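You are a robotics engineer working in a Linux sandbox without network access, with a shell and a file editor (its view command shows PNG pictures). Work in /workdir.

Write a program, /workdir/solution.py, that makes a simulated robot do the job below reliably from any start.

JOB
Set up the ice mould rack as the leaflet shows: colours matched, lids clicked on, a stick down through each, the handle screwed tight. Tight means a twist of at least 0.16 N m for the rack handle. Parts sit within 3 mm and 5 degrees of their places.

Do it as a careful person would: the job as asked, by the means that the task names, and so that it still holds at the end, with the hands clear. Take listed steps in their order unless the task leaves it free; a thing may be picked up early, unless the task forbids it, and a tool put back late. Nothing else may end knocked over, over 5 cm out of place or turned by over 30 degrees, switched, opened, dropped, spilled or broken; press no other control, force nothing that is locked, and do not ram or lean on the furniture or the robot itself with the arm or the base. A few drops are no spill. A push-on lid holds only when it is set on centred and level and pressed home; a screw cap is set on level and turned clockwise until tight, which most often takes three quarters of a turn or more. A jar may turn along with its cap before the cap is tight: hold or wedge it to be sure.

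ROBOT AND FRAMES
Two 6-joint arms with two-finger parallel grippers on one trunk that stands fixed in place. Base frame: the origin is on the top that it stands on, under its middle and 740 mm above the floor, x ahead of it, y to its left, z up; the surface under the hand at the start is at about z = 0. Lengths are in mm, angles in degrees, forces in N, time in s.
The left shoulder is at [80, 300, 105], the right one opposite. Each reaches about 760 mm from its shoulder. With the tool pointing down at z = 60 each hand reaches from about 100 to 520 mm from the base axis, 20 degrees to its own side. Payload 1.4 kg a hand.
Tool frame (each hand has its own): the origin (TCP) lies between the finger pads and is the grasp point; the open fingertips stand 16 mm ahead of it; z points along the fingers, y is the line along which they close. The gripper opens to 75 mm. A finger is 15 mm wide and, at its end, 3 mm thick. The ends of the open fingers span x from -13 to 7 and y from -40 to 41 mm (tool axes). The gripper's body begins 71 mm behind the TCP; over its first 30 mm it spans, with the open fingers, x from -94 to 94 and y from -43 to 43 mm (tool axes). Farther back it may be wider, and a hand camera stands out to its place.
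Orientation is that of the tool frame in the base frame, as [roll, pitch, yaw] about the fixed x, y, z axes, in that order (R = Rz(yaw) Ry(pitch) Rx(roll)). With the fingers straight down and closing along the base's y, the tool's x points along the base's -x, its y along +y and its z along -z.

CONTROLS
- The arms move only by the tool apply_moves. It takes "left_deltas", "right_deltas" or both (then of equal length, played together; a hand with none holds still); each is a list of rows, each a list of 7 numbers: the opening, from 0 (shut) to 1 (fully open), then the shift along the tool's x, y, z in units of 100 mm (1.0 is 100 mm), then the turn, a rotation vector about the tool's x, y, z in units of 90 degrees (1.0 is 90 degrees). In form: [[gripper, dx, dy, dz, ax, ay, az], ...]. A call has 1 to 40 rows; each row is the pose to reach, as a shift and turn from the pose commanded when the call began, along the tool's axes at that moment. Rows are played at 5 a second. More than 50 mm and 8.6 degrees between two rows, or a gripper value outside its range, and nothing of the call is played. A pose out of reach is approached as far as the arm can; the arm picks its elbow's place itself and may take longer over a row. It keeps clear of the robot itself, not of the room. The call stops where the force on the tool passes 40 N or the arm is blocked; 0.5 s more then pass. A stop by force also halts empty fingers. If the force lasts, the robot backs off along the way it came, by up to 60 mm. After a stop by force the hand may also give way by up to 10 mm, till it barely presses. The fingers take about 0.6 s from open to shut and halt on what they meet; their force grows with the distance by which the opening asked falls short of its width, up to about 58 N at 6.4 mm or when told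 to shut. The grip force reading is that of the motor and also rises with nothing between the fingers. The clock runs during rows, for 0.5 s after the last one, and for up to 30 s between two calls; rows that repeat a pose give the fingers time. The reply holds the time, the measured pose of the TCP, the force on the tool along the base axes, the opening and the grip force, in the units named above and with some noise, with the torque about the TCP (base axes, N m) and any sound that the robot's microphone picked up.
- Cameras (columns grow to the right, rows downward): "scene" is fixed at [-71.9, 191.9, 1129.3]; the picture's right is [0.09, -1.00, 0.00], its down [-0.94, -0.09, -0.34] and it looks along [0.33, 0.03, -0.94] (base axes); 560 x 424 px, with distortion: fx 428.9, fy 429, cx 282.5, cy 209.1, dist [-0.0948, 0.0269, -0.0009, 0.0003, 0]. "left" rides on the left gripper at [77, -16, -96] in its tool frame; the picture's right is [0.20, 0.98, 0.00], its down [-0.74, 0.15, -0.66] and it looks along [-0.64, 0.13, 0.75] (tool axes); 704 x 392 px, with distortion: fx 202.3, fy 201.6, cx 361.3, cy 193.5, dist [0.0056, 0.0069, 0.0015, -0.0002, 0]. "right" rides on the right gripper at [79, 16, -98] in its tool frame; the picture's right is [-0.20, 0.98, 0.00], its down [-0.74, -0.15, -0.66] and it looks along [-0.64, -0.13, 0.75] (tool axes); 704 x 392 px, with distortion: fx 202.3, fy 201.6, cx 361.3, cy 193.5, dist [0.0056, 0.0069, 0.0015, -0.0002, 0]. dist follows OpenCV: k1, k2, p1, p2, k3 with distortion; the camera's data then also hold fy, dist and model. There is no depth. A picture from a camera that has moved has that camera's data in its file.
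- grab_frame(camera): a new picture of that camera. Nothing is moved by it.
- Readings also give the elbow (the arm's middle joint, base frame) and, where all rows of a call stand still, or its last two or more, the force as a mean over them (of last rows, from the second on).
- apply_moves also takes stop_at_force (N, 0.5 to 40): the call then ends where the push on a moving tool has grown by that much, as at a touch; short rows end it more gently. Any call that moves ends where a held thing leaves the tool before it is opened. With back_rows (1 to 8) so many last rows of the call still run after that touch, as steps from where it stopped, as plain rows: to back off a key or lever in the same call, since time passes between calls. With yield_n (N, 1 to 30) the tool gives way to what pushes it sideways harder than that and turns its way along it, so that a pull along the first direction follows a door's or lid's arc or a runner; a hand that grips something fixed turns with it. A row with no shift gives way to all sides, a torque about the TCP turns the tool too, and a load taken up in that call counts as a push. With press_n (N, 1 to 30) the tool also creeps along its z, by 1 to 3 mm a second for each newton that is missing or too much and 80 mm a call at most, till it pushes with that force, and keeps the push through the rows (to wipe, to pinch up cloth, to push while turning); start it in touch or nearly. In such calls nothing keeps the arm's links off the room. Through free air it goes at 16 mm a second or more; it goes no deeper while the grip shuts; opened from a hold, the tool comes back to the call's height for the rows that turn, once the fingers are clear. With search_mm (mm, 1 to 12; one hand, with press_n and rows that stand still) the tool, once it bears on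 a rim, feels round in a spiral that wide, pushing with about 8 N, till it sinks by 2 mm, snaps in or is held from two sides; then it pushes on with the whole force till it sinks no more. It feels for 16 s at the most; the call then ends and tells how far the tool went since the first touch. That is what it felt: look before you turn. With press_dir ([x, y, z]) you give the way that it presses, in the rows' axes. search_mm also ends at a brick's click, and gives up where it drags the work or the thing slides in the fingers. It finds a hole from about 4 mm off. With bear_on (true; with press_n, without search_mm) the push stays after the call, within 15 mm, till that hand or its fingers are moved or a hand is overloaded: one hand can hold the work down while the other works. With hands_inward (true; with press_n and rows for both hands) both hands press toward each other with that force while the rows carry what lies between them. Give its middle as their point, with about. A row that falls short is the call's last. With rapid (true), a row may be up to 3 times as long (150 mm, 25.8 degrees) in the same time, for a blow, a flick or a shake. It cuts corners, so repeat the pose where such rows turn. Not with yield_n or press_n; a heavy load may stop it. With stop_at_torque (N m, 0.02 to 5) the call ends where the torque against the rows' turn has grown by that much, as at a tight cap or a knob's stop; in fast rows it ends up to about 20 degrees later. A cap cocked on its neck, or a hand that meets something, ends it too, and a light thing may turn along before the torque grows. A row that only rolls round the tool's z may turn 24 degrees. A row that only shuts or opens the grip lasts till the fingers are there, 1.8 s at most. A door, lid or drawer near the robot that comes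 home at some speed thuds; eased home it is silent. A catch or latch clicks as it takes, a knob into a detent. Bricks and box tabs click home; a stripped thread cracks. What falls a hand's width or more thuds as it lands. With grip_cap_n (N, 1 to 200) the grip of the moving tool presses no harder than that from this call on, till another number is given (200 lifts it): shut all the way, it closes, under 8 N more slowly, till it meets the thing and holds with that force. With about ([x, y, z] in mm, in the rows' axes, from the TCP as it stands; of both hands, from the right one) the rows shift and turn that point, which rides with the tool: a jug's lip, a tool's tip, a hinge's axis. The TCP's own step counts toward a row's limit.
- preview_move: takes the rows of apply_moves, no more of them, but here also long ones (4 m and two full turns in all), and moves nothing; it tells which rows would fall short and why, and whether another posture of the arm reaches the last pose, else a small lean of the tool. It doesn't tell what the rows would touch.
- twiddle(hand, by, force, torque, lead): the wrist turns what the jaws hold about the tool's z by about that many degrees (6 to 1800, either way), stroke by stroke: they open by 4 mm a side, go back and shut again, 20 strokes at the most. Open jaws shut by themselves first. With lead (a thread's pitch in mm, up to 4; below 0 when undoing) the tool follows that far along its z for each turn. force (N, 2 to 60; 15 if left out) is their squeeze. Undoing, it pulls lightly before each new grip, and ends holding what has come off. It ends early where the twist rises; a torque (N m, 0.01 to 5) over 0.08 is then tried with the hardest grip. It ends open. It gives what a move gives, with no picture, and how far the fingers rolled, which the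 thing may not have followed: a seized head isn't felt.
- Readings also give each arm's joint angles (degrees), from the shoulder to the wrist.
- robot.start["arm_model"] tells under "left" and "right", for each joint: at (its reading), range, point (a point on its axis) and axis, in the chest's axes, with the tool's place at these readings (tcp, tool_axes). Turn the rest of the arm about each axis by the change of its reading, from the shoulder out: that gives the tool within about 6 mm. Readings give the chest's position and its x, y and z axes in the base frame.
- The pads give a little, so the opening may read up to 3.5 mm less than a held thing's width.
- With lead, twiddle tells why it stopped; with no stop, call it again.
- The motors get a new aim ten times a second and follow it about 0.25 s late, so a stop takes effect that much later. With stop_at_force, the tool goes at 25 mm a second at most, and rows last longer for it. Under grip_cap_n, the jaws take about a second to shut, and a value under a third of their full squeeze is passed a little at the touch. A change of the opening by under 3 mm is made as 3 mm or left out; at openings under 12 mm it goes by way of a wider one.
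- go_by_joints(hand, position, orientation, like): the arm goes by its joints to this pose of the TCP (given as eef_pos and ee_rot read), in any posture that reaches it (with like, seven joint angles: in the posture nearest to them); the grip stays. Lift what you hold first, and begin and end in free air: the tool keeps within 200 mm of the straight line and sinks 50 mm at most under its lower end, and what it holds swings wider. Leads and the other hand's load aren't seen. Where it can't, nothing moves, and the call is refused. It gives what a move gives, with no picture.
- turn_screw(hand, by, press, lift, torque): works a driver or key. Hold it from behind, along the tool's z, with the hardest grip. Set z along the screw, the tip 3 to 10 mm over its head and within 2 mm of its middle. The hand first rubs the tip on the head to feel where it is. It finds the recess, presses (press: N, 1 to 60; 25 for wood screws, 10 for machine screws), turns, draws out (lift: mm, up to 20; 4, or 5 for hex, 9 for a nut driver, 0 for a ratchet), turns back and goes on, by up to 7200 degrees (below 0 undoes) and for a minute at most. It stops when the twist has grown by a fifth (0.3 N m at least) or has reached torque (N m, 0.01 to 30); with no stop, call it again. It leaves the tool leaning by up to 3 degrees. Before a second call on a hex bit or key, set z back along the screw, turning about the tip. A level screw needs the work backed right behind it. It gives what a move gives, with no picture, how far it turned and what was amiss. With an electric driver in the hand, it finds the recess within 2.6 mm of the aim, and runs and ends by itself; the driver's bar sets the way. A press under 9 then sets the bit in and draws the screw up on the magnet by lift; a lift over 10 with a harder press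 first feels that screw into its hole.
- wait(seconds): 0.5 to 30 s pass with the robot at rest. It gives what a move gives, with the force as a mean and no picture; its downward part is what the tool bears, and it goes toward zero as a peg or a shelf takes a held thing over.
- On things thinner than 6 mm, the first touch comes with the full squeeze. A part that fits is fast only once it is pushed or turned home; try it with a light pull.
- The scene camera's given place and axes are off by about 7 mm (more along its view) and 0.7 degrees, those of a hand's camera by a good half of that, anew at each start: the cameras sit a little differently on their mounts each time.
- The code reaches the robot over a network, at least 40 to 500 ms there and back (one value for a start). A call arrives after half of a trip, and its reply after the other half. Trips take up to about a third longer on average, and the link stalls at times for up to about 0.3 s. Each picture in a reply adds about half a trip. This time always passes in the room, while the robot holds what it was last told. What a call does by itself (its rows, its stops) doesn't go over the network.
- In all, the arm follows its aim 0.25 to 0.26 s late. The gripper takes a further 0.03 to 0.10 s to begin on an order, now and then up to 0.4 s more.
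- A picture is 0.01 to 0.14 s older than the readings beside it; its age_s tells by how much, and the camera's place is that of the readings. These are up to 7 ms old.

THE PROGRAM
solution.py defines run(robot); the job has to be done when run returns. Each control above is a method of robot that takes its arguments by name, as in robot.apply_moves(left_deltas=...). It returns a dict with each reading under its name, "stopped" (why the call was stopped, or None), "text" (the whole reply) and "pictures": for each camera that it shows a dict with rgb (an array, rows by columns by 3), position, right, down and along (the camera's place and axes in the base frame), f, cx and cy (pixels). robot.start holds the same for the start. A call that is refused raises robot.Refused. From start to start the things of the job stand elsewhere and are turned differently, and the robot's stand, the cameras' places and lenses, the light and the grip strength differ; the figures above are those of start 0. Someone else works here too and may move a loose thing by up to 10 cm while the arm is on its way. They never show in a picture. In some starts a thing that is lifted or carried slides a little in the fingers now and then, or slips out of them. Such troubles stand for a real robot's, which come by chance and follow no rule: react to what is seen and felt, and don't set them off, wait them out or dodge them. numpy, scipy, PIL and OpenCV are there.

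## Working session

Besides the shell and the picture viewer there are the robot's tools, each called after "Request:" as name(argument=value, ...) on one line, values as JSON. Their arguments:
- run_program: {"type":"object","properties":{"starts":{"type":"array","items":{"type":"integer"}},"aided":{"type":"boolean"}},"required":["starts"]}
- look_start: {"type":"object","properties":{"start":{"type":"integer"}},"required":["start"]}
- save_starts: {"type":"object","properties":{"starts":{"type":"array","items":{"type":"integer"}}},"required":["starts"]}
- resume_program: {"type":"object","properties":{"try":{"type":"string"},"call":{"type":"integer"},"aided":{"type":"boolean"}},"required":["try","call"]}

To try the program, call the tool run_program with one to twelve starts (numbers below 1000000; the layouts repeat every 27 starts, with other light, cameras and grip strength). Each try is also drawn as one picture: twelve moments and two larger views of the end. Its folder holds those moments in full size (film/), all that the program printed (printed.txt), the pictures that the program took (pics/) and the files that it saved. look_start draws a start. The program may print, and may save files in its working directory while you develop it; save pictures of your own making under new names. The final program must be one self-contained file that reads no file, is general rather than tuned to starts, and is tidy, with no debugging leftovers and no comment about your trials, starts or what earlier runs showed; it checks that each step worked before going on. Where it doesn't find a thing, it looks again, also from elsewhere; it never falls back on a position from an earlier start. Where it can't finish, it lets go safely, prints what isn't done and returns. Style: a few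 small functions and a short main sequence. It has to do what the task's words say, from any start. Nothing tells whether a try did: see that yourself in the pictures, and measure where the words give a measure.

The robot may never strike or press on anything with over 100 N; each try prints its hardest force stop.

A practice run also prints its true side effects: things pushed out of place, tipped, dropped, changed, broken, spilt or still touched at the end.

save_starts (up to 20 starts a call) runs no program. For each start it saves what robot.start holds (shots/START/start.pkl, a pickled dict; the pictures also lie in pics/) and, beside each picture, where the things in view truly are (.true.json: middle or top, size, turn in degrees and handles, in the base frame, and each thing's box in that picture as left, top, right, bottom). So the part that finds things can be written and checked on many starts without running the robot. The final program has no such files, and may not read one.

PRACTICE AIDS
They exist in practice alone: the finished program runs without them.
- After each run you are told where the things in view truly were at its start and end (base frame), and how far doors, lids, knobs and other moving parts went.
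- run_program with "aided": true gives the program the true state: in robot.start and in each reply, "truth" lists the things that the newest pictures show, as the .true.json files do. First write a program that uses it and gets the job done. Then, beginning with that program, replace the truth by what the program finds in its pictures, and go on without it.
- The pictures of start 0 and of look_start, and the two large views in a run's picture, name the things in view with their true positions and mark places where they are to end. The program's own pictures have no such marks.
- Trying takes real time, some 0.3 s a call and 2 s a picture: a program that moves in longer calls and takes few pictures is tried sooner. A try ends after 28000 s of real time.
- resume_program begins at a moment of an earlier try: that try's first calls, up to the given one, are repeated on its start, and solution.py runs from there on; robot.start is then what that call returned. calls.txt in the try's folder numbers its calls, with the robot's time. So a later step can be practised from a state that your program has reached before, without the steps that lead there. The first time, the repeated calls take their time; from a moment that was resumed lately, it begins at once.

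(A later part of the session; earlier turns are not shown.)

```bash
cd /workdir/dev; cat src/f_things.py
```

```text
# ---------------------------------------------------------------- the things of the job

KNOB = 105.0  # how far the middle of the handle's knob is from its foot


class Thing:
    """Something whose shape is known. Its own origin is the middle of its foot, and z runs up through it."""

    centre, fewest = 0.0, 20  # the height of its middle; the fewest points of its edges that show it well
    oriented, home_grasps = False, None  # whether orient has been at work; the grasps that it goes home in, if they differ
    slip = [3, 0.7, 2, 1, 3, 1]  # how far it may be from where it is thought to be in the fingers, along and about the tool's axes
    patience = np.inf  # how often it may miss its place before it is set down for a new grip
    pieces = ()  # the corners of its convex pieces
    riders = ()  # the parts that help to show it, each with its pose in this thing's axes

    def __init__(self, place, colour=None):
        self.place, self.colour = place, colour
        self.hole = None  # where in the rack it has been put
        self.others = None  # the obstacles that may hide it
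        self.score, self.checked = 1.0, False  # how sure it is, and whether it has been seen from near by
        self.failures, self.looks = [], 0  # the tool poses that have not got it home; how often it has been looked for
        self.misses = 0  # how often it has not gone in since it was taken

    def __str__(self):
        return COLOURS[self.colour] + type(self).__name__.lower()

    @classmethod
    def lying(cls, colour, middle, yaw=0.0, tilt=0.0):
        """One that has its middle here and leans by tilt toward yaw."""
        return cls(pose(spin(Z, yaw) @ spin(Y, tilt), middle) @ shift(0, 0, -cls.centre), colour)

    @property
    def middle(self):
        return apply(self.place, self.centre * Z)

    @property
    def tilt(self):
        return tilt_of(self.place)

    def solids(self):
        return [(self.place, solid) for solid in self.bulk]

    def hidden(self, view, points):
        return np.zeros(len(points), bool) if self.others is None else self.others.hide(points, view.eye)

    def marks(self, view, place, reach):
        """Marks on its edges if it had this pose, and how many points of these are in view."""
        marks, step = (np.concatenate(column) for column in zip(*self.edges(view, place, reach)))
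        step[self.hidden(view, apply(place, marks[:, :3]))] = np.nan
        marks, count = marks[step > 9], np.isfinite(step).sum()
        for part, seat in self.riders:
            more, seen = part.marks(view, place @ seat, reach)
            marks, count = np.r_[marks, np.c_[apply(seat, more[:, :3]), more[:, 3:]]], count + seen
        return marks, count

    def refit(self, views, spread=None, reaches=(8, 5, 3, 2), pivot=None):
        """Moves its edges onto those in the pictures. The spread is for a shift and a turn in the pivot's axes."""
        pivot = shift(self.middle) if pivot is None else pivot
        x, relative = np.zeros(6), inv(pivot) @ self.place
        for reach in reaches:
            marks = [(view, found) for view in views if len(found := self.marks(view, self.place, reach)[0]) >= 4]
            if marks:
                x = solve(lambda x: self.misfit(marks, nudged(pivot, x) @ relative), self.freedom() if spread is None else spread, reach / 2, x, 2)
                self.place = nudged(pivot, x) @ relative

    def misfit(self, marks, place):
        """How far the marks in each view lie off its edges if it has this pose, and how far it then reaches into the table."""
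        sunk = min([0] + [apply(place, corners)[:, 2].min() for corners in self.pieces])
        return np.concatenate([misses(view, found, place) for view, found in marks] + [np.full(8, sunk)])

    def agreement(self, view):
        """The share of its visible edges that the picture has, when it may be shifted a little."""
        marks, count = self.marks(view, self.place, 3)
        off = misses(view, marks, self.place) - grid(*[np.arange(-2, 2.1, 0.5)] * 2).reshape(-1, 2) @ marks[:, 5:].T
        return ramp(abs(off) - 0.3 * view.scale(self.middle), 1.3, 0.5).sum(1).max() / max(count, self.fewest)

    def likeness(self, views):
        """How well the pictures that show its place agree that it is there, from 0 to 1; None if none does."""
        scores = [ramp(colouring, 0, 0.7) * self.agreement(view) for view in views if (colouring := self.colouring(view)) is not None]
        return np.mean(sorted(scores)[len(scores) // 3:]) if scores else None

    def colouring(self, view):
        """How well its colours fit those in the picture; None if too little of it is in view."""
        return 1.0

    def orient(self, view):
        """Makes out what only a picture from near by shows."""

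    def goes_home(self, grip, width):
        """Whether it can be put in its place with this grip."""
        return True

    def search(self, view, places):
        """Moves it to the one of these poses that lays the longest stretches of its silhouette on steps in the picture."""
        def support(place):
            _, uv, normal = self.silhouette(view, place, 90)
            lengths = np.linalg.norm(uv - np.roll(uv, 1, 0), axis=1)
            uv = uv + grid((-1.5, 0, 1.5), [0])
            steps = np.linalg.norm(view.colours(uv + 1.2 * normal) - view.colours(uv - 1.2 * normal), axis=-1)
            return np.nansum((ramp(steps, 6, 22) - 0.5) * np.minimum(lengths, np.roll(lengths, -1)), 1).max()
        self.place = max(places, key=support)

    def silhouette(self, view, place, count):
        """The outlines of its convex pieces, without what lies within another piece."""
        pieces = [outline(view, place, corners, count // (2 if n else 1)) for n, corners in enumerate(self.pieces)]
        points, uv, normal = (np.vstack(column) for column in zip(*pieces))
        keep = np.ones(len(uv), bool)
        for _, rim, out in pieces:
            if len(rim) and len(pieces) > 1:
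                keep &= (uv @ out.T - (rim * out).sum(1)).max(1) > -0.5
        return points[keep], uv[keep], normal[keep]

    def tinted(self, view):
        return lambda rgb: np.dstack([rgb, 120 * view.tint(rgb, self.colour)])


class Plastic(Thing):
    """A mould or a lid."""

    def holes(self):
        return np.flatnonzero(Rack.hole_colours == self.colour)

    def edges(self, view, place, reach):
        """Steps along its rim, and along its silhouette except where the rim or the rack's colour would mislead."""
        radius, height, sign = self.rim
        eye = unit(apply(inv(place), view.eye) - height * Z)
        all_round = sign < 0 and reach <= 3 and eye[2] > 0.25
        points, uv, normal = self.silhouette(view, place, 64)
        marks, step = edge_marks(view, points, uv, normal, reach, self.tinted(view) if reach > 2 else None)
        if self.hole is not None:
            step[view.tint(view.colours(uv + normal * (reach + 1)), self.colour) > 0.4] = np.nan
        yield marks, np.where(all_round & (points[:, 2] > height - 8), np.nan, step)
        points, uv, normal = outline(view, place, circle(radius, height, 64), 48)
        keep = all_round | (eye[2] > 0.25) & (points @ unit(eye * (1, 1, 0)) > 0.3 * radius)
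        marks, step = edge_marks(view, points[keep], uv[keep], normal[keep], reach, brightness, sign)
        yield marks, 1.7 * step

    def colouring(self, view):
        """How much more its inside has its colour than its surroundings do."""
        points, uv, normal = outline(view, self.place, self.pieces[0][::2], 24)
        seen = ~self.hidden(view, apply(self.place, points))
        if seen.sum() < 8:
            return None
        inward = (uv[seen].mean(0) - uv[seen]) * np.array([0.2, 0.55])[:, None, None]
        *inside, around = view.tint(view.colours(uv[seen] + np.r_[inward, [normal[seen] * (1.5 + 2 * view.scale(self.middle))]]), self.colour)
        if np.isfinite(inside).sum() < 16:
            return None
        return np.nanmean(inside) - (self.hole is None) * np.nansum(around) / max(np.isfinite(around).sum(), 1)


class Mould(Plastic):
    centre, focus, height, rim = 37.0, 37.0, 70.0, (22.8, 70, -1)
    seat, release, rises = 6.0, 8.0, (25, 54)
    slip, patience = [3, 0.7, 2, 1.5, 3, 1.5], 1
    pieces = [np.r_[circle(17.5, -1, 64), circle(24, 70, 64)]]
    bulk = [(0, 0, 17.5, 24.5, 0, 70)]
    balls = beads((0, 0, 14, 22), (0, 0, 58, 28), count=2)
    grasps = ([Grasp(pinch(62, 6, lean), ANY_WAY, 48, 66, 10, abs(lean) / 15) for lean in range(-60, 61, 12)]
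              + [Grasp(pinch(50, 10, side * lean), ANY_WAY, 45, 66, 10, lean / 15) for lean in (72, 85, 100, 115, 130) for side in (-1, 1)])

    def rests(self, spot, azimuth):
        """How it can be left on a spot of the table: standing, or lying with its mouth sideways or toward the arm."""
        return [shift(spot)] + [self.lying(None, spot + 21 * Z, azimuth + yaw, 84.5).place for yaw in (95, 180, -95)]

    def freedom(self):
        return [20, 20, 4, 0.3, 0.3, 0.01] if self.tilt < 10 else [20, 20, 4, 6, 6, 12]

    def edges(self, view, place, reach):
        """Seen straight into its mouth, its floor is all that shows how it leans."""
        yield from super().edges(view, place, reach)
        eye = apply(inv(place), view.eye)
        if self.hole is None and np.hypot(*eye[:2]) < 0.25 * eye[2] and eye[2] < 230:
            points, uv, normal = outline(view, place, circle(16, 2, 64), 32)
            marks, step = edge_marks(view, points, uv, normal, reach, lambda rgb: 150 * chroma(rgb) / (rgb.max(-1) + 15), -1)
            clear = np.hypot(*(points + (eye - points) * self.height / eye[2])[:, :2].T) < 20
            yield marks, np.where(clear & (step > 9), step, np.nan)


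class Lid(Plastic):
    """A cap, and on it a boss with a funnel to the slot, which lies along x."""

    centre, focus, height, rim = 10.0, 10.0, 25.0, (27.3, 11, 1)
    seat, release, rises, patience = 68.5, 68.5, (25, 26), 3
    pieces = [drum(27.3, 0, 11), box((-10, -5.8, 11), (10, 5.8, height))]
    bulk = [(0, 0, 27.3, 27.3, 0, 11), (10, 5.8, 0, 0, 11, height)]
    balls = np.c_[circle(22, 6, 12), np.full(12, 8)]
    by_boss = [Grasp(pinch(11 + abs(lean) / 10, 16, lean, turn), EITHER_WAY, width, width + 20, 20, abs(lean) / 10 + turn / 60)
               for lean in range(-40, 31, 10) for turn, width in ((0, 11.5), (90, 20))]
    by_skirt = [Grasp(pinch(3.5 + abs(lean) / 8, 16, lean), ANY_WAY, 54.5, 72, 10, 3 + abs(lean) / 10) for lean in (-40, -25, -10, 10, 25)]
    grasps = by_boss + by_skirt
    home_grasps = by_boss + [NO_GRASP] * len(by_skirt)

    def goes_home(self, grip, width):
        return width < 30

    def rests(self, spot, azimuth):
        return [level_pose(*spot[:2], yaw, spot[2]) for yaw in (0, 45, 90, 135)]

    def freedom(self):
        return [20, 20, 4, 4, 4, 4 if self.oriented else 0.01]

    def edges(self, view, place, reach):
        yield from super().edges(view, place, reach)
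        if self.oriented and reach <= 3:
            for corners in (self.pieces[1], self.pieces[1][1::2]):
                yield edge_marks(view, *outline(view, place, corners, 20), 2)

    def orient(self, view):
        """Turns it so that the boss's top is brighter than the funnel and the surroundings."""
        def frame(half_length, half_width, z):
            return np.r_[grid(np.linspace(-half_length, half_length, 7), (-half_width, half_width), [z]).reshape(-1, 3),
                         grid((-half_length, half_length), (-half_width / 3, half_width / 3), [z]).reshape(-1, 3)]
        zones = np.r_[frame(5, 0.7, self.height - 2), frame(8.7, 4.6, self.height), frame(11.7, 7.4, self.height)]
        weights = np.repeat([-1, 1.6, -0.6], len(zones) // 3)
        places = self.place @ pose(spin(Z, np.arange(0, 180, 4))[:, None], grid(*[np.linspace(-2, 2, 7)] * 2, [0]).reshape(-1, 3))
        scores = np.nan_to_num(np.log(brightness(view.at(apply(places, zones))) + 10) @ weights)
        self.place, self.oriented = places[scores.max(1).argmax(), 24], True
        self.refit([view], None, (2, 2))


class Stick(Thing):
    """Its width lies along x, and its ends are round."""

    centre, focus, height, fewest = 57.0, 82.0, 114.0, 8
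    seat, release, rises = 9.0, 68.0, (34, 38)
    slip = [1.5, 0.5, 1, 0.7, 2, 0.3]
    spine = np.outer(np.arange(5, 111, 3), Z)
    foot = (5 * (Z - spin(Y, np.arange(-90, 91, 10)) @ Z)[:, None] + (Y, -Y)).reshape(-1, 3)
    pieces = [np.r_[foot, height * Z - foot]]
    bulk = [(5, 1, 0, 0, 0, height)]
    balls = beads((0, 0, 4, 6), (0, 0, 110, 6), count=10)
    by_faces = [Grasp(pinch(height, 8, lean), EITHER_WAY, 2, 24, 20, abs(lean) / 15 + max(lean, 0) / 4 + abs(height - 58) / 20)
                for lean in range(-50, 51, 10) for height in (48, 58, 72, 90)]
    by_edges = [Grasp(pinch(height, 8, lean, 90), EITHER_WAY, 10, 22, 20, 2 + abs(lean) / 15 + abs(height - 58) / 20)
                for lean in range(-60, 0, 10) for height in (48, 58, 72, 90)]
    grasps = by_faces + by_edges

    def holes(self):
        return range(6)

    def rests(self, spot, azimuth):
        return []

    def freedom(self):
        return [1.5, 1.5, 0.1, 1, 1.5, 0.01]

    def strip(self, view, place):
        """Its middle line in a picture: the pixels, the normals, and half its width there."""
        _, uv, normal = line(view, place, self.spine, Z)
        half = sum(abs(((view.project(apply(place, self.spine + side)) - uv) * normal).sum(1, keepdims=True)) for side in (5 * X, Y))
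        return uv, normal, np.maximum(half, 1.2)

    def colouring(self, view):
        """How much of it is pale, and unlike what lies to both sides."""
        uv, normal, half = (column[~self.hidden(view, apply(self.place, self.spine))] for column in self.strip(view, self.place))
        middle, *flanks = (view.colours(uv + side * (half + 2) * normal) for side in (0, -1, 1))
        r, g, b = middle.T
        pale = ramp(r - b, 0, 12) * ramp(r - g, -30, -15) * ramp(b / (r + 1), 0.25, 0.38)
        scores = pale * ramp(np.linalg.norm(middle - flanks, axis=-1).min(0), 10, 30)
        return np.nanmean(scores) if np.isfinite(scores).sum() > 4 else None

    def edges(self, view, place, reach):
        """The strip along its middle line, and its foot where that strip clearly ends."""
        uv, normal, half = self.strip(view, place)
        yield edge_marks(view, self.spine, uv, normal, reach, half=half)
        axis, down, aside = uv[0], unit(uv[0] - uv[3]), (half[0] + 2.2) * normal[0]
        points, uv, normal = outline(view, place, self.foot, 120)
        beyond, tip = np.arange(-45, 20, 0.5), normal @ down > 0.75
        strip = view.colours(axis + np.outer(beyond + ((uv - axis) @ down).max(initial=0), down) + np.outer((0, -1, 1), aside)[:, None])
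        seen = np.isfinite(strip).all((0, 2))
        if self.hole is None and seen[beyond < -8].any():
            beyond, strip = beyond[seen], strip[:, seen]
            total = stands_out(strip, np.median(strip[0, :20], 0)).cumsum() - 0.004 * beyond ** 2
            end = beyond[total.argmax()] + 0.25
            if total.max() > total[abs(beyond - end) > 3].max(initial=-9) + 1:
                yield np.c_[points, uv + end * down, normal][tip], np.full(tip.sum(), 99.0)

    def search(self, view, places):
        """Its edges tell wide turns already."""


class Handle(Thing):
    """A steel socket, a rod and a black knob, which counts as its middle."""

    centre, focus, height = KNOB, 80.0, 116.0
    seat, release, rises, squeeze, tight = 50.0, 57.0, (30, 19), 30, False
    slip = [1, 0.7, 0.4, 1, 0.3, 1]
    pieces = [drum(15.2, 95, 116), drum(7, 0, 19), drum(3.9, 19, 95)]
    bulk = [(0, 0, 7, 5, 0, 95), (0, 0, 16, 16, 95, 116)]
    balls = np.r_[beads((0, 0, 6, 9), (0, 0, 88, 7), count=7), [(0, 0, KNOB, 19)]]
    grasps = ([Grasp(pinch(KNOB, 8, lean), ANY_WAY, 31, 50, 30, abs(abs(lean) - 66) / 15) for lean in (-60, -70, -85, -100, 60, 72, 85, 100)]
              + [Grasp(pinch(65, 13, lean), ANY_WAY, 8, 24, 30, 9) for lean in (-100, -85, -70, 70, 85, 100)])
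    home_grasps = [Grasp(pinch(KNOB, 4, -22), ANY_WAY, 31, 50, 30)] * 2 + [NO_GRASP] * 12

    def holes(self):
        return [6]

    def goes_home(self, grip, width):
        """It has to be held from above, with its socket in the camera's view."""
        return -38 < lean_of(grip) < -6

    def rests(self, spot, azimuth):
        return [self.lying(None, spot + 16 * Z + spin(Z, yaw) @ (50 * X), yaw, 85).place for yaw in azimuth + np.array([-90, -45, 0, 45, 90])]

    def freedom(self):
        return [20, 20, 0.3, 0.5, 0.5, 12] if self.oriented else [20, 20, 4, 3, 3, 12]

    def orient(self, view):
        """Lays it on the table or on a board, whichever the picture shows round its knob."""
        knob = view.project(self.middle)
        around = view.at(view.on_level(knob, 20) * (1, 1, 0) + circle(30, BOARD / 2))
        pale = np.nansum(view.tint(around, PALE)) / (np.nansum(view.woodiness(around)) + 1)
        self.place = self.lying(None, view.on_level(knob, 16 + BOARD * ramp(pale, 0.3, 0.7)), heading(self.place[:3, 2]), 85).place
        self.oriented = True
        self.refit([view], None, (5, 3, 2))

    def edges(self, view, place, reach):
        yield edge_marks(view, *self.silhouette(view, place, 60), reach, self.tinted(view))

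    @staticmethod
    def rod_scores(view, places):
        """For each of these poses, how much of the rod is colder in colour than the wood to both sides of it; NaN if it is out of view."""
        axis = apply(places, np.outer(np.arange(36, 88, 5), Z))
        aside = 11 * unit(np.cross(axis - view.eye, places[..., None, :3, 2]))
        rod, flanks = view.at(axis), np.minimum(warmth(view.at(axis - aside)), warmth(view.at(axis + aside)))
        scores = ramp(greyness(rod), 0, 0.5) * ramp(flanks - np.maximum(warmth(rod), 0), 0.1, 0.35)
        seen = np.isfinite(scores).sum(-1)
        return np.where(seen > 5, np.nansum(scores, -1) / np.maximum(seen, 1), np.nan)

    def colouring(self, view):
        score = (self.rod_scores(view, self.place) if self.middle[2] < 45 else 1) * greyness(view.at(self.middle + circle(7, n=6))).mean()
        return score if np.isfinite(score) else None


class Holder(Thing):
    """The block in which the sticks stand in a row along x, on a board."""

    centre, fewest, shown_by = 30.0, 40, Stick
    slots = np.arange(-2.5, 3) * 36
    bulk = [(110, 14, 0, 0, -BOARD, centre)]

    def freedom(self):
        return [10, 10, 0.01, 0.01, 0.01, 2]

    def edges(self, view, place, reach):
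        """Steps round its top, and round its dark empty slots."""
        yield edge_marks(view, *outline(view, place, box((-108, -14, 0), (108, 14, self.centre))[1::2], 40), reach)
        for slot in self.slots:
            if all(abs(seat[0, 3] - slot) > 9 for _, seat in self.riders):
                yield edge_marks(view, *outline(view, place, box((slot - 6, -1.7, 0), (slot + 6, 1.7, self.centre))[1::2], 10), reach, brightness, -1)


class Rack(Thing):
    """Its y runs from the green holes to the purple ones."""

    centre, fewest, stud_top, shown_by = 48.0, 60, 62.0, Lid
    holes = np.array([[x, y, 48.0] for y in (76, 0, -76) for x in (46, -46)])
    hole_colours = np.repeat([PURPLE, ORANGE, GREEN], 2)
    bulk = [(83, 118, 0, 0, 0, centre), (0, 0, 8, 5, centre, stud_top)]

    def seat_for(self, part, hole, z):
        """The pose of a part in this hole, or on the stud, with its foot so high."""
        return self.place @ level_pose(*np.r_[self.holes, [Z]][hole, :2], 90, z)

    def freedom(self):
        return [8, 8, 0.01, 0.01, 0.01, 2]

    def edges(self, view, place, reach):
        """Steps in colourfulness at both edges of the rings round its holes."""
        for hole, colour in zip(self.holes, self.hole_colours):
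            for radius, side in ((30.7, 1), (23.2, -1)):
                points, uv, normal = outline(view, place, hole + circle(radius, n=96))
                marks, step = edge_marks(view, points, uv, normal * side, reach, chroma, 1)
                yield marks, step * (hue(view.colours(marks[:, 3:5] - 1.5 * marks[:, 5:]), colour) > 0.5)
```

```bash
cd /workdir/dev; cat src/g_find.py src/k_scene.py src/l_survey.py src/h_table.py
```

```text
# ---------------------------------------------------------------- finding things

def search_rack(view, tops):
    """The likeliest rack pose in a picture and its score; tops is the height of what each hole holds, or 0."""
    cell = 4
    radius = np.hypot(*np.mgrid[-11:12, -11:12]) * cell
    table = grid(range(20, 620, cell), range(-420, 580, cell), [0])[:, :, 0]
    above = {z: view.at(table + (z or Rack.centre) * Z) for z in {0, *tops}}
    bare = np.array([(0, 38, 0), (0, -38, 0), (0, 105, 0), (0, -105, 0), (74, 38, 0), (74, -38, 0), (-74, 38, 0), (-74, -38, 0)])

    def match(z, colour):
        inside, around = (radius <= 27, radius > 33) if z else ((radius >= 22) & (radius <= 32), radius > 38)
        found = np.float32(np.nan_to_num(view.tint(above[z], colour) if z else hue(above[z], colour)))
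        return cv2.GaussianBlur(cv2.filter2D(found, -1, inside / inside.sum() - around / around.sum()), (0, 0), 1)

    maps = [match(z, colour) for z, colour in zip(tops, Rack.hole_colours)]
    maps += [cv2.GaussianBlur(np.nan_to_num(2 * greyness(above[0]) - 1), (0, 0), 1.5)] * len(bare)
    best = (-9, None)
    for yaw in range(-45, 46, 3):
        steps = np.round(apply(level_pose(0, 0, yaw), np.r_[Rack.holes, bare])[:, :2] / cell).astype(int)
        each = np.array([np.roll(found, -step, (0, 1)) for found, step in zip(maps, steps)])
        score = each[:6].mean(0) + np.maximum(each[0:6:2], each[1:6:2]).min(0) + 0.4 * each[6:].mean(0)
        at = np.unravel_index(score.argmax(), score.shape)
        best = max(best, (score[at], level_pose(*table[at][:2], yaw)), key=lambda found: found[0])
    return best


def sight_rack(view, place, slop):
    """The empty rack's pose as one picture shows it when the camera's aim may be off by slop degrees, or None."""
    probes = np.array([Rack.holes[:, None] + circle(radius, n=20) for radius in (27, 34, 18)]).reshape(-1, 3)
    for step, count in ((1.2, int(slop / 1.2)), (0.4, 2)):
        turns = [rot([a * step, b * step, 0]) for a in range(-count, count + 1) for b in range(-count, count + 1)]
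        places = view.camera @ pose(turns) @ inv(view.camera) @ place
        seen = view.at(apply(places, probes)).reshape(len(places), 3, 3, -1, 3)
        place = places[(sum(np.nansum(hue(seen[:, :, colour], colour), -1) for colour in range(3)) @ [1, -0.5, -0.5]).argmax()]
    rack = Rack(place)
    rack.refit([view], [20, 20, 20, 5, 5, 5], (6, 5, 4, 3, 2, 2))
    marks = rack.marks(view, rack.place, 2)[0]
    marks = marks[abs(misses(view, marks, rack.place)) < 0.8]
    return rack.place if len(marks) > 130 and len(np.unique(np.round(marks[:, 1] / 76))) == 3 else None


def search_holder(views, slots):
    """The likeliest pose of the holder that has sticks at these slots: pale strips that stand out, and dark marks at the other slots."""
    cell = 3
    table = grid(range(150, 560, cell), range(-500, 500, cell), [0])[:, :, 0]
    strips, dark, seen = np.zeros((3, *table.shape[:2]))
    for view in views:
        near = np.linalg.norm(table - view.eye, axis=-1) < 520
        aside = 9 * unit(np.cross(table[near] - view.eye, Z))
        for z in (75, 95, 112):
            middle, *flanks = (view.at(table[near] + z * Z + side * aside) for side in (0, -1, 1))
            contrast = np.min([np.linalg.norm(middle - flank, axis=-1) for flank in flanks], 0)
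            strips[near] += np.nan_to_num(view.tint(middle, PALE) * ramp(contrast, 10, 40))
            seen[near] += np.isfinite(contrast)
        middle, *around = (view.at(table[near] + (BOARD + Holder.centre) * Z + step) for step in (0, 7 * X, -7 * X, 12 * Y, -12 * Y))
        dark[near] += np.nan_to_num(3 * ramp(brightness(middle) / (brightness(np.array(around)).min(0) + 1), 0.9, 0.6) * view.tint(np.mean(around, 0), PALE))
    votes = [cv2.GaussianBlur((strips if abs(slot - np.array(slots)).min() < 9 else dark) / (seen + 6), (0, 0), 0.7) for slot in Holder.slots]
    best = (-1, None)
    for yaw in range(50, 131):
        steps = np.round(np.outer(Holder.slots, spin(Z, yaw)[:2, 0]) / cell).astype(int)
        score = sum(np.roll(found, -step, (0, 1)) for found, step in zip(votes, steps)) * (1 - abs(yaw - 90) / 1000)
        at = np.unravel_index(score.argmax(), score.shape)
        best = max(best, (score[at], level_pose(*table[at][:2], yaw, BOARD)), key=lambda found: found[0])
    return best[1]


def blobs(view, colour):
    """Patches as big as a part of this colour (for steel, as the handle's knob): middle, spot on the table, and share of wood round each."""
    rgb = view.colours()
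    mask = np.uint8(view.tint(rgb, colour) > 0.5)
    if colour == STEEL:
        mask = cv2.morphologyEx(mask * (brightness(rgb) < 0.6 * np.nanmedian(brightness(rgb))), cv2.MORPH_CLOSE, np.ones((5, 5)))
        mask = cv2.morphologyEx(mask, cv2.MORPH_OPEN, np.ones((5, 5)))
    _, _, stats, centres = cv2.connectedComponentsWithStats(mask, connectivity=4)
    low, high = (250, 4000) if colour == STEEL else (400, 12000)
    for centre, (_, _, width, height, area) in zip(centres[1:], stats[1:]):
        spot = view.on_level(centre, 25) if area > 50 else 9999 * X
        if -120 < spot[0] < 660 and abs(spot[1]) < 820 and low < area / view.scale(spot) ** 2 < high:
            around = view.woodiness(view.colours(centre + circle(0.6, n=24)[:, :2] * (width + 8, height + 8)))
            yield centre, spot, np.nansum(around) / max(np.isfinite(around).sum(), 8)


def guesses(view, colour, centre, floor):
    """The parts and poses that might explain a blob, on a floor of this height."""
    if colour == STEEL:
        knob = view.on_level(centre, floor + 15)
        handles = [Handle.lying(STEEL, knob, yaw, 88) for yaw in range(0, 360, 3)]
        return [handles[np.nan_to_num(Handle.rod_scores(view, np.array([handle.place for handle in handles]))).argmax()]]
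    poses = [(Lid, 12, 0, 0), (Mould, 37, 0, 0)] + [(Mould, 21, yaw, 85) for yaw in range(0, 360, 30)]
    poses += [(Mould, 32, yaw, 55) for yaw in range(0, 360, 60)]
    return [kind.lying(colour, view.on_level(centre, floor + z), yaw, tilt) for kind, z, yaw, tilt in poses]


def nearest_views(views, point, count):
    showing = [view for view in views if np.isfinite(view.at(point + circle(22, n=6))[:, 0]).sum() >= 4]
    return sorted(showing, key=lambda view: np.linalg.norm(view.eye - point))[:count]


def explain(views, view, parts, others):
    """Those of the guesses that look best in one picture, fitted to the nearest ones, each with its score."""
    ranked = sorted(((part.colouring(view) or 0, n) for n, part in enumerate(parts)), reverse=True)
    for part in [parts[n] for rank, (colouring, n) in enumerate(ranked) if colouring > 0.3 and (rank < 2 or parts[n].tilt < 1)]:
        near, part.others = nearest_views(views, part.middle, 4), others
        if np.median([part.colouring(other) or 0 for other in near + [view]]) > 0.15:
            part.refit(near)
            yield part.likeness(near) or 0, part


def find_parts(views, colours, others, wanted):
    """The moulds, lids and handles of these colours that the pictures show on the table at wanted spots, the surest first."""
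    found = []
    for colour in colours:
        seen = [(view, centre, spot) for view in views for centre, spot, wood in blobs(view, colour) if wood > 0.25 and wanted(spot)]
        for view, centre, spot in sorted(seen, key=lambda blob: np.linalg.norm(blob[0].eye - blob[2])):
            sure = [part.middle for score, part in found if part.colour == colour and score > 0.7]
            if not any(np.linalg.norm(view.project(point) - centre) < 22 * view.scale(spot) for point in sure):
                found += explain(views, view, guesses(view, colour, centre, BOARD / 2), others)
    kept = []
    for score, part in sorted(found, key=lambda one: -one[0]):
        if score > 0.3 and 2 < part.middle[2] < 55 and all(np.linalg.norm((part.middle - other.middle)[:2]) > 38 for other in kept):
            part.score = score
            kept.append(part)
    return kept


# ---------------------------------------------------------------- the scene

JOB = {Mould: 6, Lid: 6, Stick: 6, Handle: 1}
SURE = 0.55
TIGHT = 0.42  # the twist as read, in N m, that leaves the handle well over its 0.16 N m in spite of the joints' friction
UNSEEN = [(shift(0, 0, 0), (900, 1200, 0, 0, 0, 126)), (shift(600, 0, 0), (110, 1200, 0, 0, 0, 400))]


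class Scene:
    """What is known of the arms and of the things on the table."""

    def __init__(self, robot):
        self.arms = [Arm(robot, "left"), Arm(robot, "right")]
        self.workers = []  # the arms whose errors are known
        self.fixed, self.things = MAST + UNSEEN, []
        self.table = self.rack = self.holder = None
        self.doubted = []  # the places of the parts that have been looked for again
        self.sweeps = 0  # how often all the table has been looked over again

    def other(self, arm):
        return self.arms[arm is self.arms[0]]

    def nearest_arm(self, point):
        return min(self.workers, key=lambda arm: np.linalg.norm(point - arm.base))

    def loose(self, kinds=tuple(JOB)):
        return [thing for thing in self.things if isinstance(thing, kinds) and thing.hole is None]

    def seated(self, kind=Thing):
        return {thing.hole: thing for thing in self.things if isinstance(thing, kind) and thing.hole is not None}

    def due(self):
        """The kind of part that the leaflet asks for next, or None."""
        return next((kind for kind, count in JOB.items() if len(self.seated(kind)) < count), None)

    def free_holes(self, part):
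        return [hole for hole in part.holes() if hole not in self.seated(type(part))]

    def solids(self, *without):
        return self.fixed + [solid for thing in self.things if thing not in without for solid in thing.solids()]

    def obstacles(self, arm, *without):
        """What this arm has to keep clear of while the other one rests."""
        return Obstacles(self.solids(arm.held, *without) + self.other(arm).solids(), self.table)

    def park(self, arm):
        if abs(arm.q - arm.rest).max() > 3:
            arm.travel(arm.tool_at(arm.rest), self.obstacles(arm))

    def go(self, arm, T):
        self.park(self.other(arm))
        arm.travel(T, self.obstacles(arm))

    def look_at(self, arm, point, R, distance=85, part=None):
        if part is not None:
            part.others = Obstacles(self.solids(part))
        for T in viewpoints(arm, point, R, self.obstacles(arm), distance, part)[:9:2]:
            with suppress(NoWay):
                self.go(arm, T)
                return arm.look()
        raise NoWay("there is no place to look from")

    def views_from(self, arm, tools):
        """Pictures from those of these tool poses that can be reached."""
        views = []
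        for T in tools:
            with suppress(Trouble):
                self.go(arm, T)
                views.append(arm.look())
        return views

    def look_round(self, arm, point):
        """Pictures of a point's surroundings from high above, with the hand turned three ways."""
        if not arm.held:
            arm.shut(10)
        views = []
        for roll in (-80, 0, 80):
            with suppress(Trouble):
                views.append(self.look_at(arm, np.r_[point[:2], 40], leaning(heading(point - arm.base), 12, roll), 150))
        return views

    def contents(self, thing):
        """The parts that stand in the rack or in the holder."""
        if thing is self.holder:
            return [stick for stick in self.loose(Stick) if all(stick is not arm.held for arm in self.arms)]
        return [part for part in self.things if part.hole is not None and thing is self.rack]

    def move(self, thing, place):
        for part in self.contents(thing):
            part.place = place @ inv(thing.place) @ part.place
        thing.place = place

    def examine(self, thing, views, *options):
        """Fits a thing, with what stands in it, to these pictures, and tells how well it matches them."""
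        riders, fitted = [part for part in self.contents(thing) if isinstance(part, thing.shown_by)], copy(thing)
        for one in (thing, *riders):
            one.others = Obstacles(self.solids(one))
        fitted.others, fitted.riders = thing.others, [(part, inv(thing.place) @ part.place) for part in riders]
        fitted.refit(views, *options)
        self.move(thing, fitted.place)
        return fitted.likeness(views) or 0

    def update_parts(self, views, colours, near=None):
        """Replaces the loose parts of these colours by those that the pictures show, near one point or everywhere."""
        def within(point):
            return near is None or np.linalg.norm((point - near)[:2]) < 150
        former = [thing for thing in self.loose() if thing.colour in colours and within(thing.middle)]
        self.things = [thing for thing in self.things if thing not in former]
        racked = Obstacles(self.rack.solids())
        found = find_parts(views, colours, Obstacles(self.solids()), lambda spot: within(spot) and racked.distance(spot, 9) > 0)
        for part in former:
            missed = part.score > SURE and all(np.linalg.norm(part.middle - other.middle) > 38 for other in found)
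            if missed and (near is None or np.linalg.norm(part.middle - near) > 38):
                part.score, part.checked = SURE, False
                found.append(part)
        self.things += found
        self.table.forget(Obstacles(MAST + [solid for thing in self.things if thing.score > SURE for solid in thing.solids()]))

    def update_holder(self, views):
        """Finds the holder with the sticks that are left in it, where it was or elsewhere."""
        slots = [apply(inv(self.holder.place), stick.middle)[0] for stick in self.contents(self.holder)]
        fits = []
        for bonus, place in ((0.1, self.holder.place), (0, search_holder(views, slots))):
            self.move(self.holder, place)
            fits.append((bonus + self.examine(self.holder, nearest_views(views, self.holder.middle, 3)), self.holder.place))
        log('holder', *[f'{score:.2f} {place[:2, 3]} {heading(place[:3, 0]):.0f}' for score, place in fits])
        self.move(self.holder, max(fits, key=lambda fit: fit[0])[1])


# ---------------------------------------------------------------- the first look round

def sweep(scene, arm, offset=0.0):
    """Pictures of all the table that this arm reaches."""
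    arm.shut(10)
    azimuths = offset + (np.linspace(-75, 100, 6) if arm.hand == "left" else np.linspace(-40, 60, 4))
    return scene.views_from(arm, [arm.over(a, 230, 172, 5) for a in azimuths] + [arm.over(a, 300, 176, 9, 100) for a in azimuths[::-1]])


def poses_facing(arm, point, obstacles, count, seed):
    """Tool poses, as unlike as can be, from which the hand's camera sees a point well."""
    dice, n = np.random.default_rng(seed), 4000
    R = leaning(heading(point - arm.base) + dice.uniform(-25, 25, n), dice.uniform(0, 40, n), dice.uniform(-105, 105, n), dice.uniform(-25, 25, n))
    distance = dice.uniform(190, 460, n)
    seen_at = arm.mount()[:3, 3] + distance[:, None] * unit(np.c_[dice.uniform(-0.4, -0.15, n), dice.uniform(-0.3, 0.3, n), np.ones(n)])
    tools = pose(R, point - (R @ seen_at[..., None])[..., 0])
    q = arm.joints_for(tools)
    good = np.flatnonzero(slack(q) > 4)[:700]
    good = good[arm.room(q[good], obstacles, arm.width) > 15]
    good = good[distance[good] < distance[good].min(initial=999) + 90]
    spread, chosen = q[good] / (15, 25, 25, 15, 15, 40), [0]
    for _ in range(min(count, len(good))):
        chosen.append(np.linalg.norm(spread[:, None] - spread[chosen], axis=-1).min(1).argmax())
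    return [tools[n] for n in sorted(good[chosen[1:]], key=lambda n: q[n, 5])]


def fit_arm(arm, sightings, rack, rack_spread):
    """The arm's errors and the rack's pose for which all sightings show one level rack, and each one's miss in mm."""
    corners = box((-70, -100, Rack.centre), (70, 100, Rack.centre))[::2]
    seen = [apply(inv(view.camera) @ place, corners) for view, place in sightings]
    q = np.array([view.q for view, _ in sightings])

    def residuals(x):
        cameras = arm.tool_at(q, x[:-3]) @ arm.mount(x[:-3])
        return (apply(inv(cameras) @ rack @ level_pose(*x[-3:]), corners) - seen).ravel()
    spread, x = np.r_[arm.SPREAD, rack_spread], np.r_[arm.errors, 0, 0, 0]
    for scale in (20, 4, 1):
        x = solve(residuals, spread, scale, x)
    return x[:-3], rack @ level_pose(*x[-3:]), np.linalg.norm(residuals(x).reshape(len(q), -1, 3), axis=-1).mean(1)


def adjust(arm, views, rack, known):
    """Sets the arm's errors from pictures of the empty rack, which is about here, and may be at a known pose. Gives its pose, or None."""
    for slop in (9, 2):
        sightings = [(view, place) for view in views if (place := sight_rack(view, rack, slop)) is not None]
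        if len(sightings) < 5:
            return None
        errors, rack, off = fit_arm(arm, sightings, rack, [40, 40, 8])
        if np.sort(off)[-2] > 4:
            return None
        if known is not None and abs(gap(rack, known) / (14, 14, 1, 1, 1, 3)).max() < 1:
            errors, rack, _ = fit_arm(arm, sightings, known, [0.01] * 3)
        arm.errors = errors
        for view in views:
            view.place()
    return rack if sightings[-1][0] in views[-2:] else None


def calibrate(scene, arm, views, known):
    """Finds the arm's errors from pictures of the empty rack, which are added to the views. Gives the rack's pose, or None."""
    for attempt in range(4):
        rack = max((search_rack(view, [0] * 6) for view in views[-8 if attempt else 0:]), key=lambda found: found[0])[1]
        rack = known if known is not None and not attempt else rack
        fresh = scene.views_from(arm, poses_facing(arm, apply(rack, Rack.centre * Z), scene.obstacles(arm), 8, attempt))
        views += fresh
        if (rack := adjust(arm, fresh, rack, known)) is not None:
            return rack
    return None


def survey(scene):
    """Calibrates the arms on the rack, and finds the things and the free room on the table."""
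    for arm in scene.arms:
        arm.straight(shift(arm.tool[:3, 3] + (-10, 0, 45)) @ pose(leaning(arm.q[0], 12)))
    views, rack = [], None
    for arm in scene.arms:
        own = sweep(scene, arm)
        if (found := calibrate(scene, arm, own, rack)) is not None:
            views, rack = views + own, found
            scene.workers.append(arm)
    if rack is None:
        raise Trouble("the rack was not found")
    for view in views:
        view.place()
    scene.rack, scene.holder, scene.table = Rack(rack), Holder(search_holder(views, Holder.slots), PALE), Table(views)
    scene.fixed = MAST + [scene.table.leaflet(views, rack)]
    scene.things = [scene.rack, scene.holder] + [Stick(scene.holder.place @ shift(slot * X), PALE) for slot in Holder.slots]
    scene.update_parts(views, (PURPLE, ORANGE, GREEN, STEEL))


class Table:
    """A map of the table: where its wood is bare, where boards lie, and how high the rest is."""

    CELL, CORNER, SIZE, LEVELS = 10, np.array([-150, -850, 4]), (90, 175), 8

    def __init__(self, views):
        self.points = self.CORNER + self.CELL * grid(*map(range, (*self.SIZE, self.LEVELS)))
        wood, seen = np.zeros((2, *self.points.shape[:-1]))
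        pale = np.zeros(self.SIZE)
        for view in views:
            near = np.linalg.norm(self.points[:, :, 0] - view.eye, axis=-1) < 600
            rgb = view.at(self.points[near])
            woody = view.woodiness(rgb)
            wood[near] += woody > 0.5
            seen[near] += np.isfinite(woody)
            pale[near] += view.tint(rgb[:, 0], PALE) > 0.5
        self.seen = seen[..., 0] > 0
        self.taken = np.cumprod((wood < 2) & (wood < 0.3 * seen), -1) > 0
        self.bare = self.seen & ~self.taken[..., 0]
        self.board = ndimage.median_filter(pale > 0.5 * wood[..., 0], 3)
        self.field = None

    def share_bare(self, points):
        cells = (points - self.CORNER)[..., :2] / self.CELL
        return ndimage.map_coordinates(np.float32(self.bare), np.moveaxis(cells, -1, 0), order=1).mean(-1)

    def flat(self, points):
        """Whether the table is bare and of one height under these points."""
        cells = tuple(np.round((points - self.CORNER)[:, :2] / self.CELL).astype(int).T)
        return self.bare[cells].all() and len(set(self.board[cells])) == 1

    def leaflet(self, views, rack):
        """The leaflet as a solid. It is white at its sides, and leans back from a straight foot that faces the rack from behind it."""
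        front, behind = (grid(depths, range(-165, 166, 15), [0]).reshape(-1, 3) for depths in ((-25, -8), (8, 25, 45)))
        feet = pose(spin(Z, np.arange(-20, 21, 2))[:, None], rack[:3, 3] + grid(range(110, 380, 5), range(-160, 161, 20), [0]).reshape(-1, 3))
        score = self.share_bare(apply(feet, front)) - self.share_bare(apply(feet, behind))
        sheet = feet[np.unravel_index(score.argmax(), score.shape)] @ pose(spin(Y, 13))
        across = np.arange(-350, 351, 5)
        grey = np.concatenate([greyness(view.at(apply(sheet, grid([0], across, (20, 45, 70))[0]))) for view in views], 1)
        grey = np.nansum(grey, 1) / (np.isfinite(grey).sum(1) + 1)
        middle = max(range(-110, 111, 5), key=lambda middle: grey @ np.interp(abs(across - middle), [170, 190, 205, 215, 240], [0.2, 1, 1, -1, 0]))
        return sheet @ shift(8, middle, 0), (8, 213, 0, 0, 0, 330)

    def forget(self, known):
        """Leaves out of the clutter what stands at or near these obstacles."""
        self.taken[known.distance(self.points[:, :, 1], 40) < 32] = False
        clutter = self.taken & self.taken[..., 1:2]
        self.field = (ndimage.distance_transform_edt(~np.pad(clutter, ((0, 0), (0, 0), (0, 9)))) - 0.5) * self.CELL

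    def distance(self, points):
        """How far each point is from the clutter."""
        cells = np.clip(np.round((points - self.CORNER) / self.CELL), 0, np.array(self.field.shape) - 1).astype(int)
        return self.field[cells[..., 0], cells[..., 1], cells[..., 2]]

    def spots(self, known, radius):
        """Flat bare spots this wide that are clear of the known obstacles, the roomiest first and well apart."""
        room = np.maximum(*(ndimage.distance_transform_edt(self.bare & (self.board == board)) for board in (True, False))) * self.CELL
        room = np.minimum(room, known.distance(self.points[:, :, 1], 90) - 15)
        chosen = []
        for cell in sorted(map(tuple, np.argwhere(room > radius)), key=lambda cell: -room[cell]):
            spot = np.r_[self.points[cell][0, :2], BOARD * self.board[cell]]
            if all(np.linalg.norm(spot - other) > 55 for other in chosen):
                chosen.append(spot)
        return chosen
```

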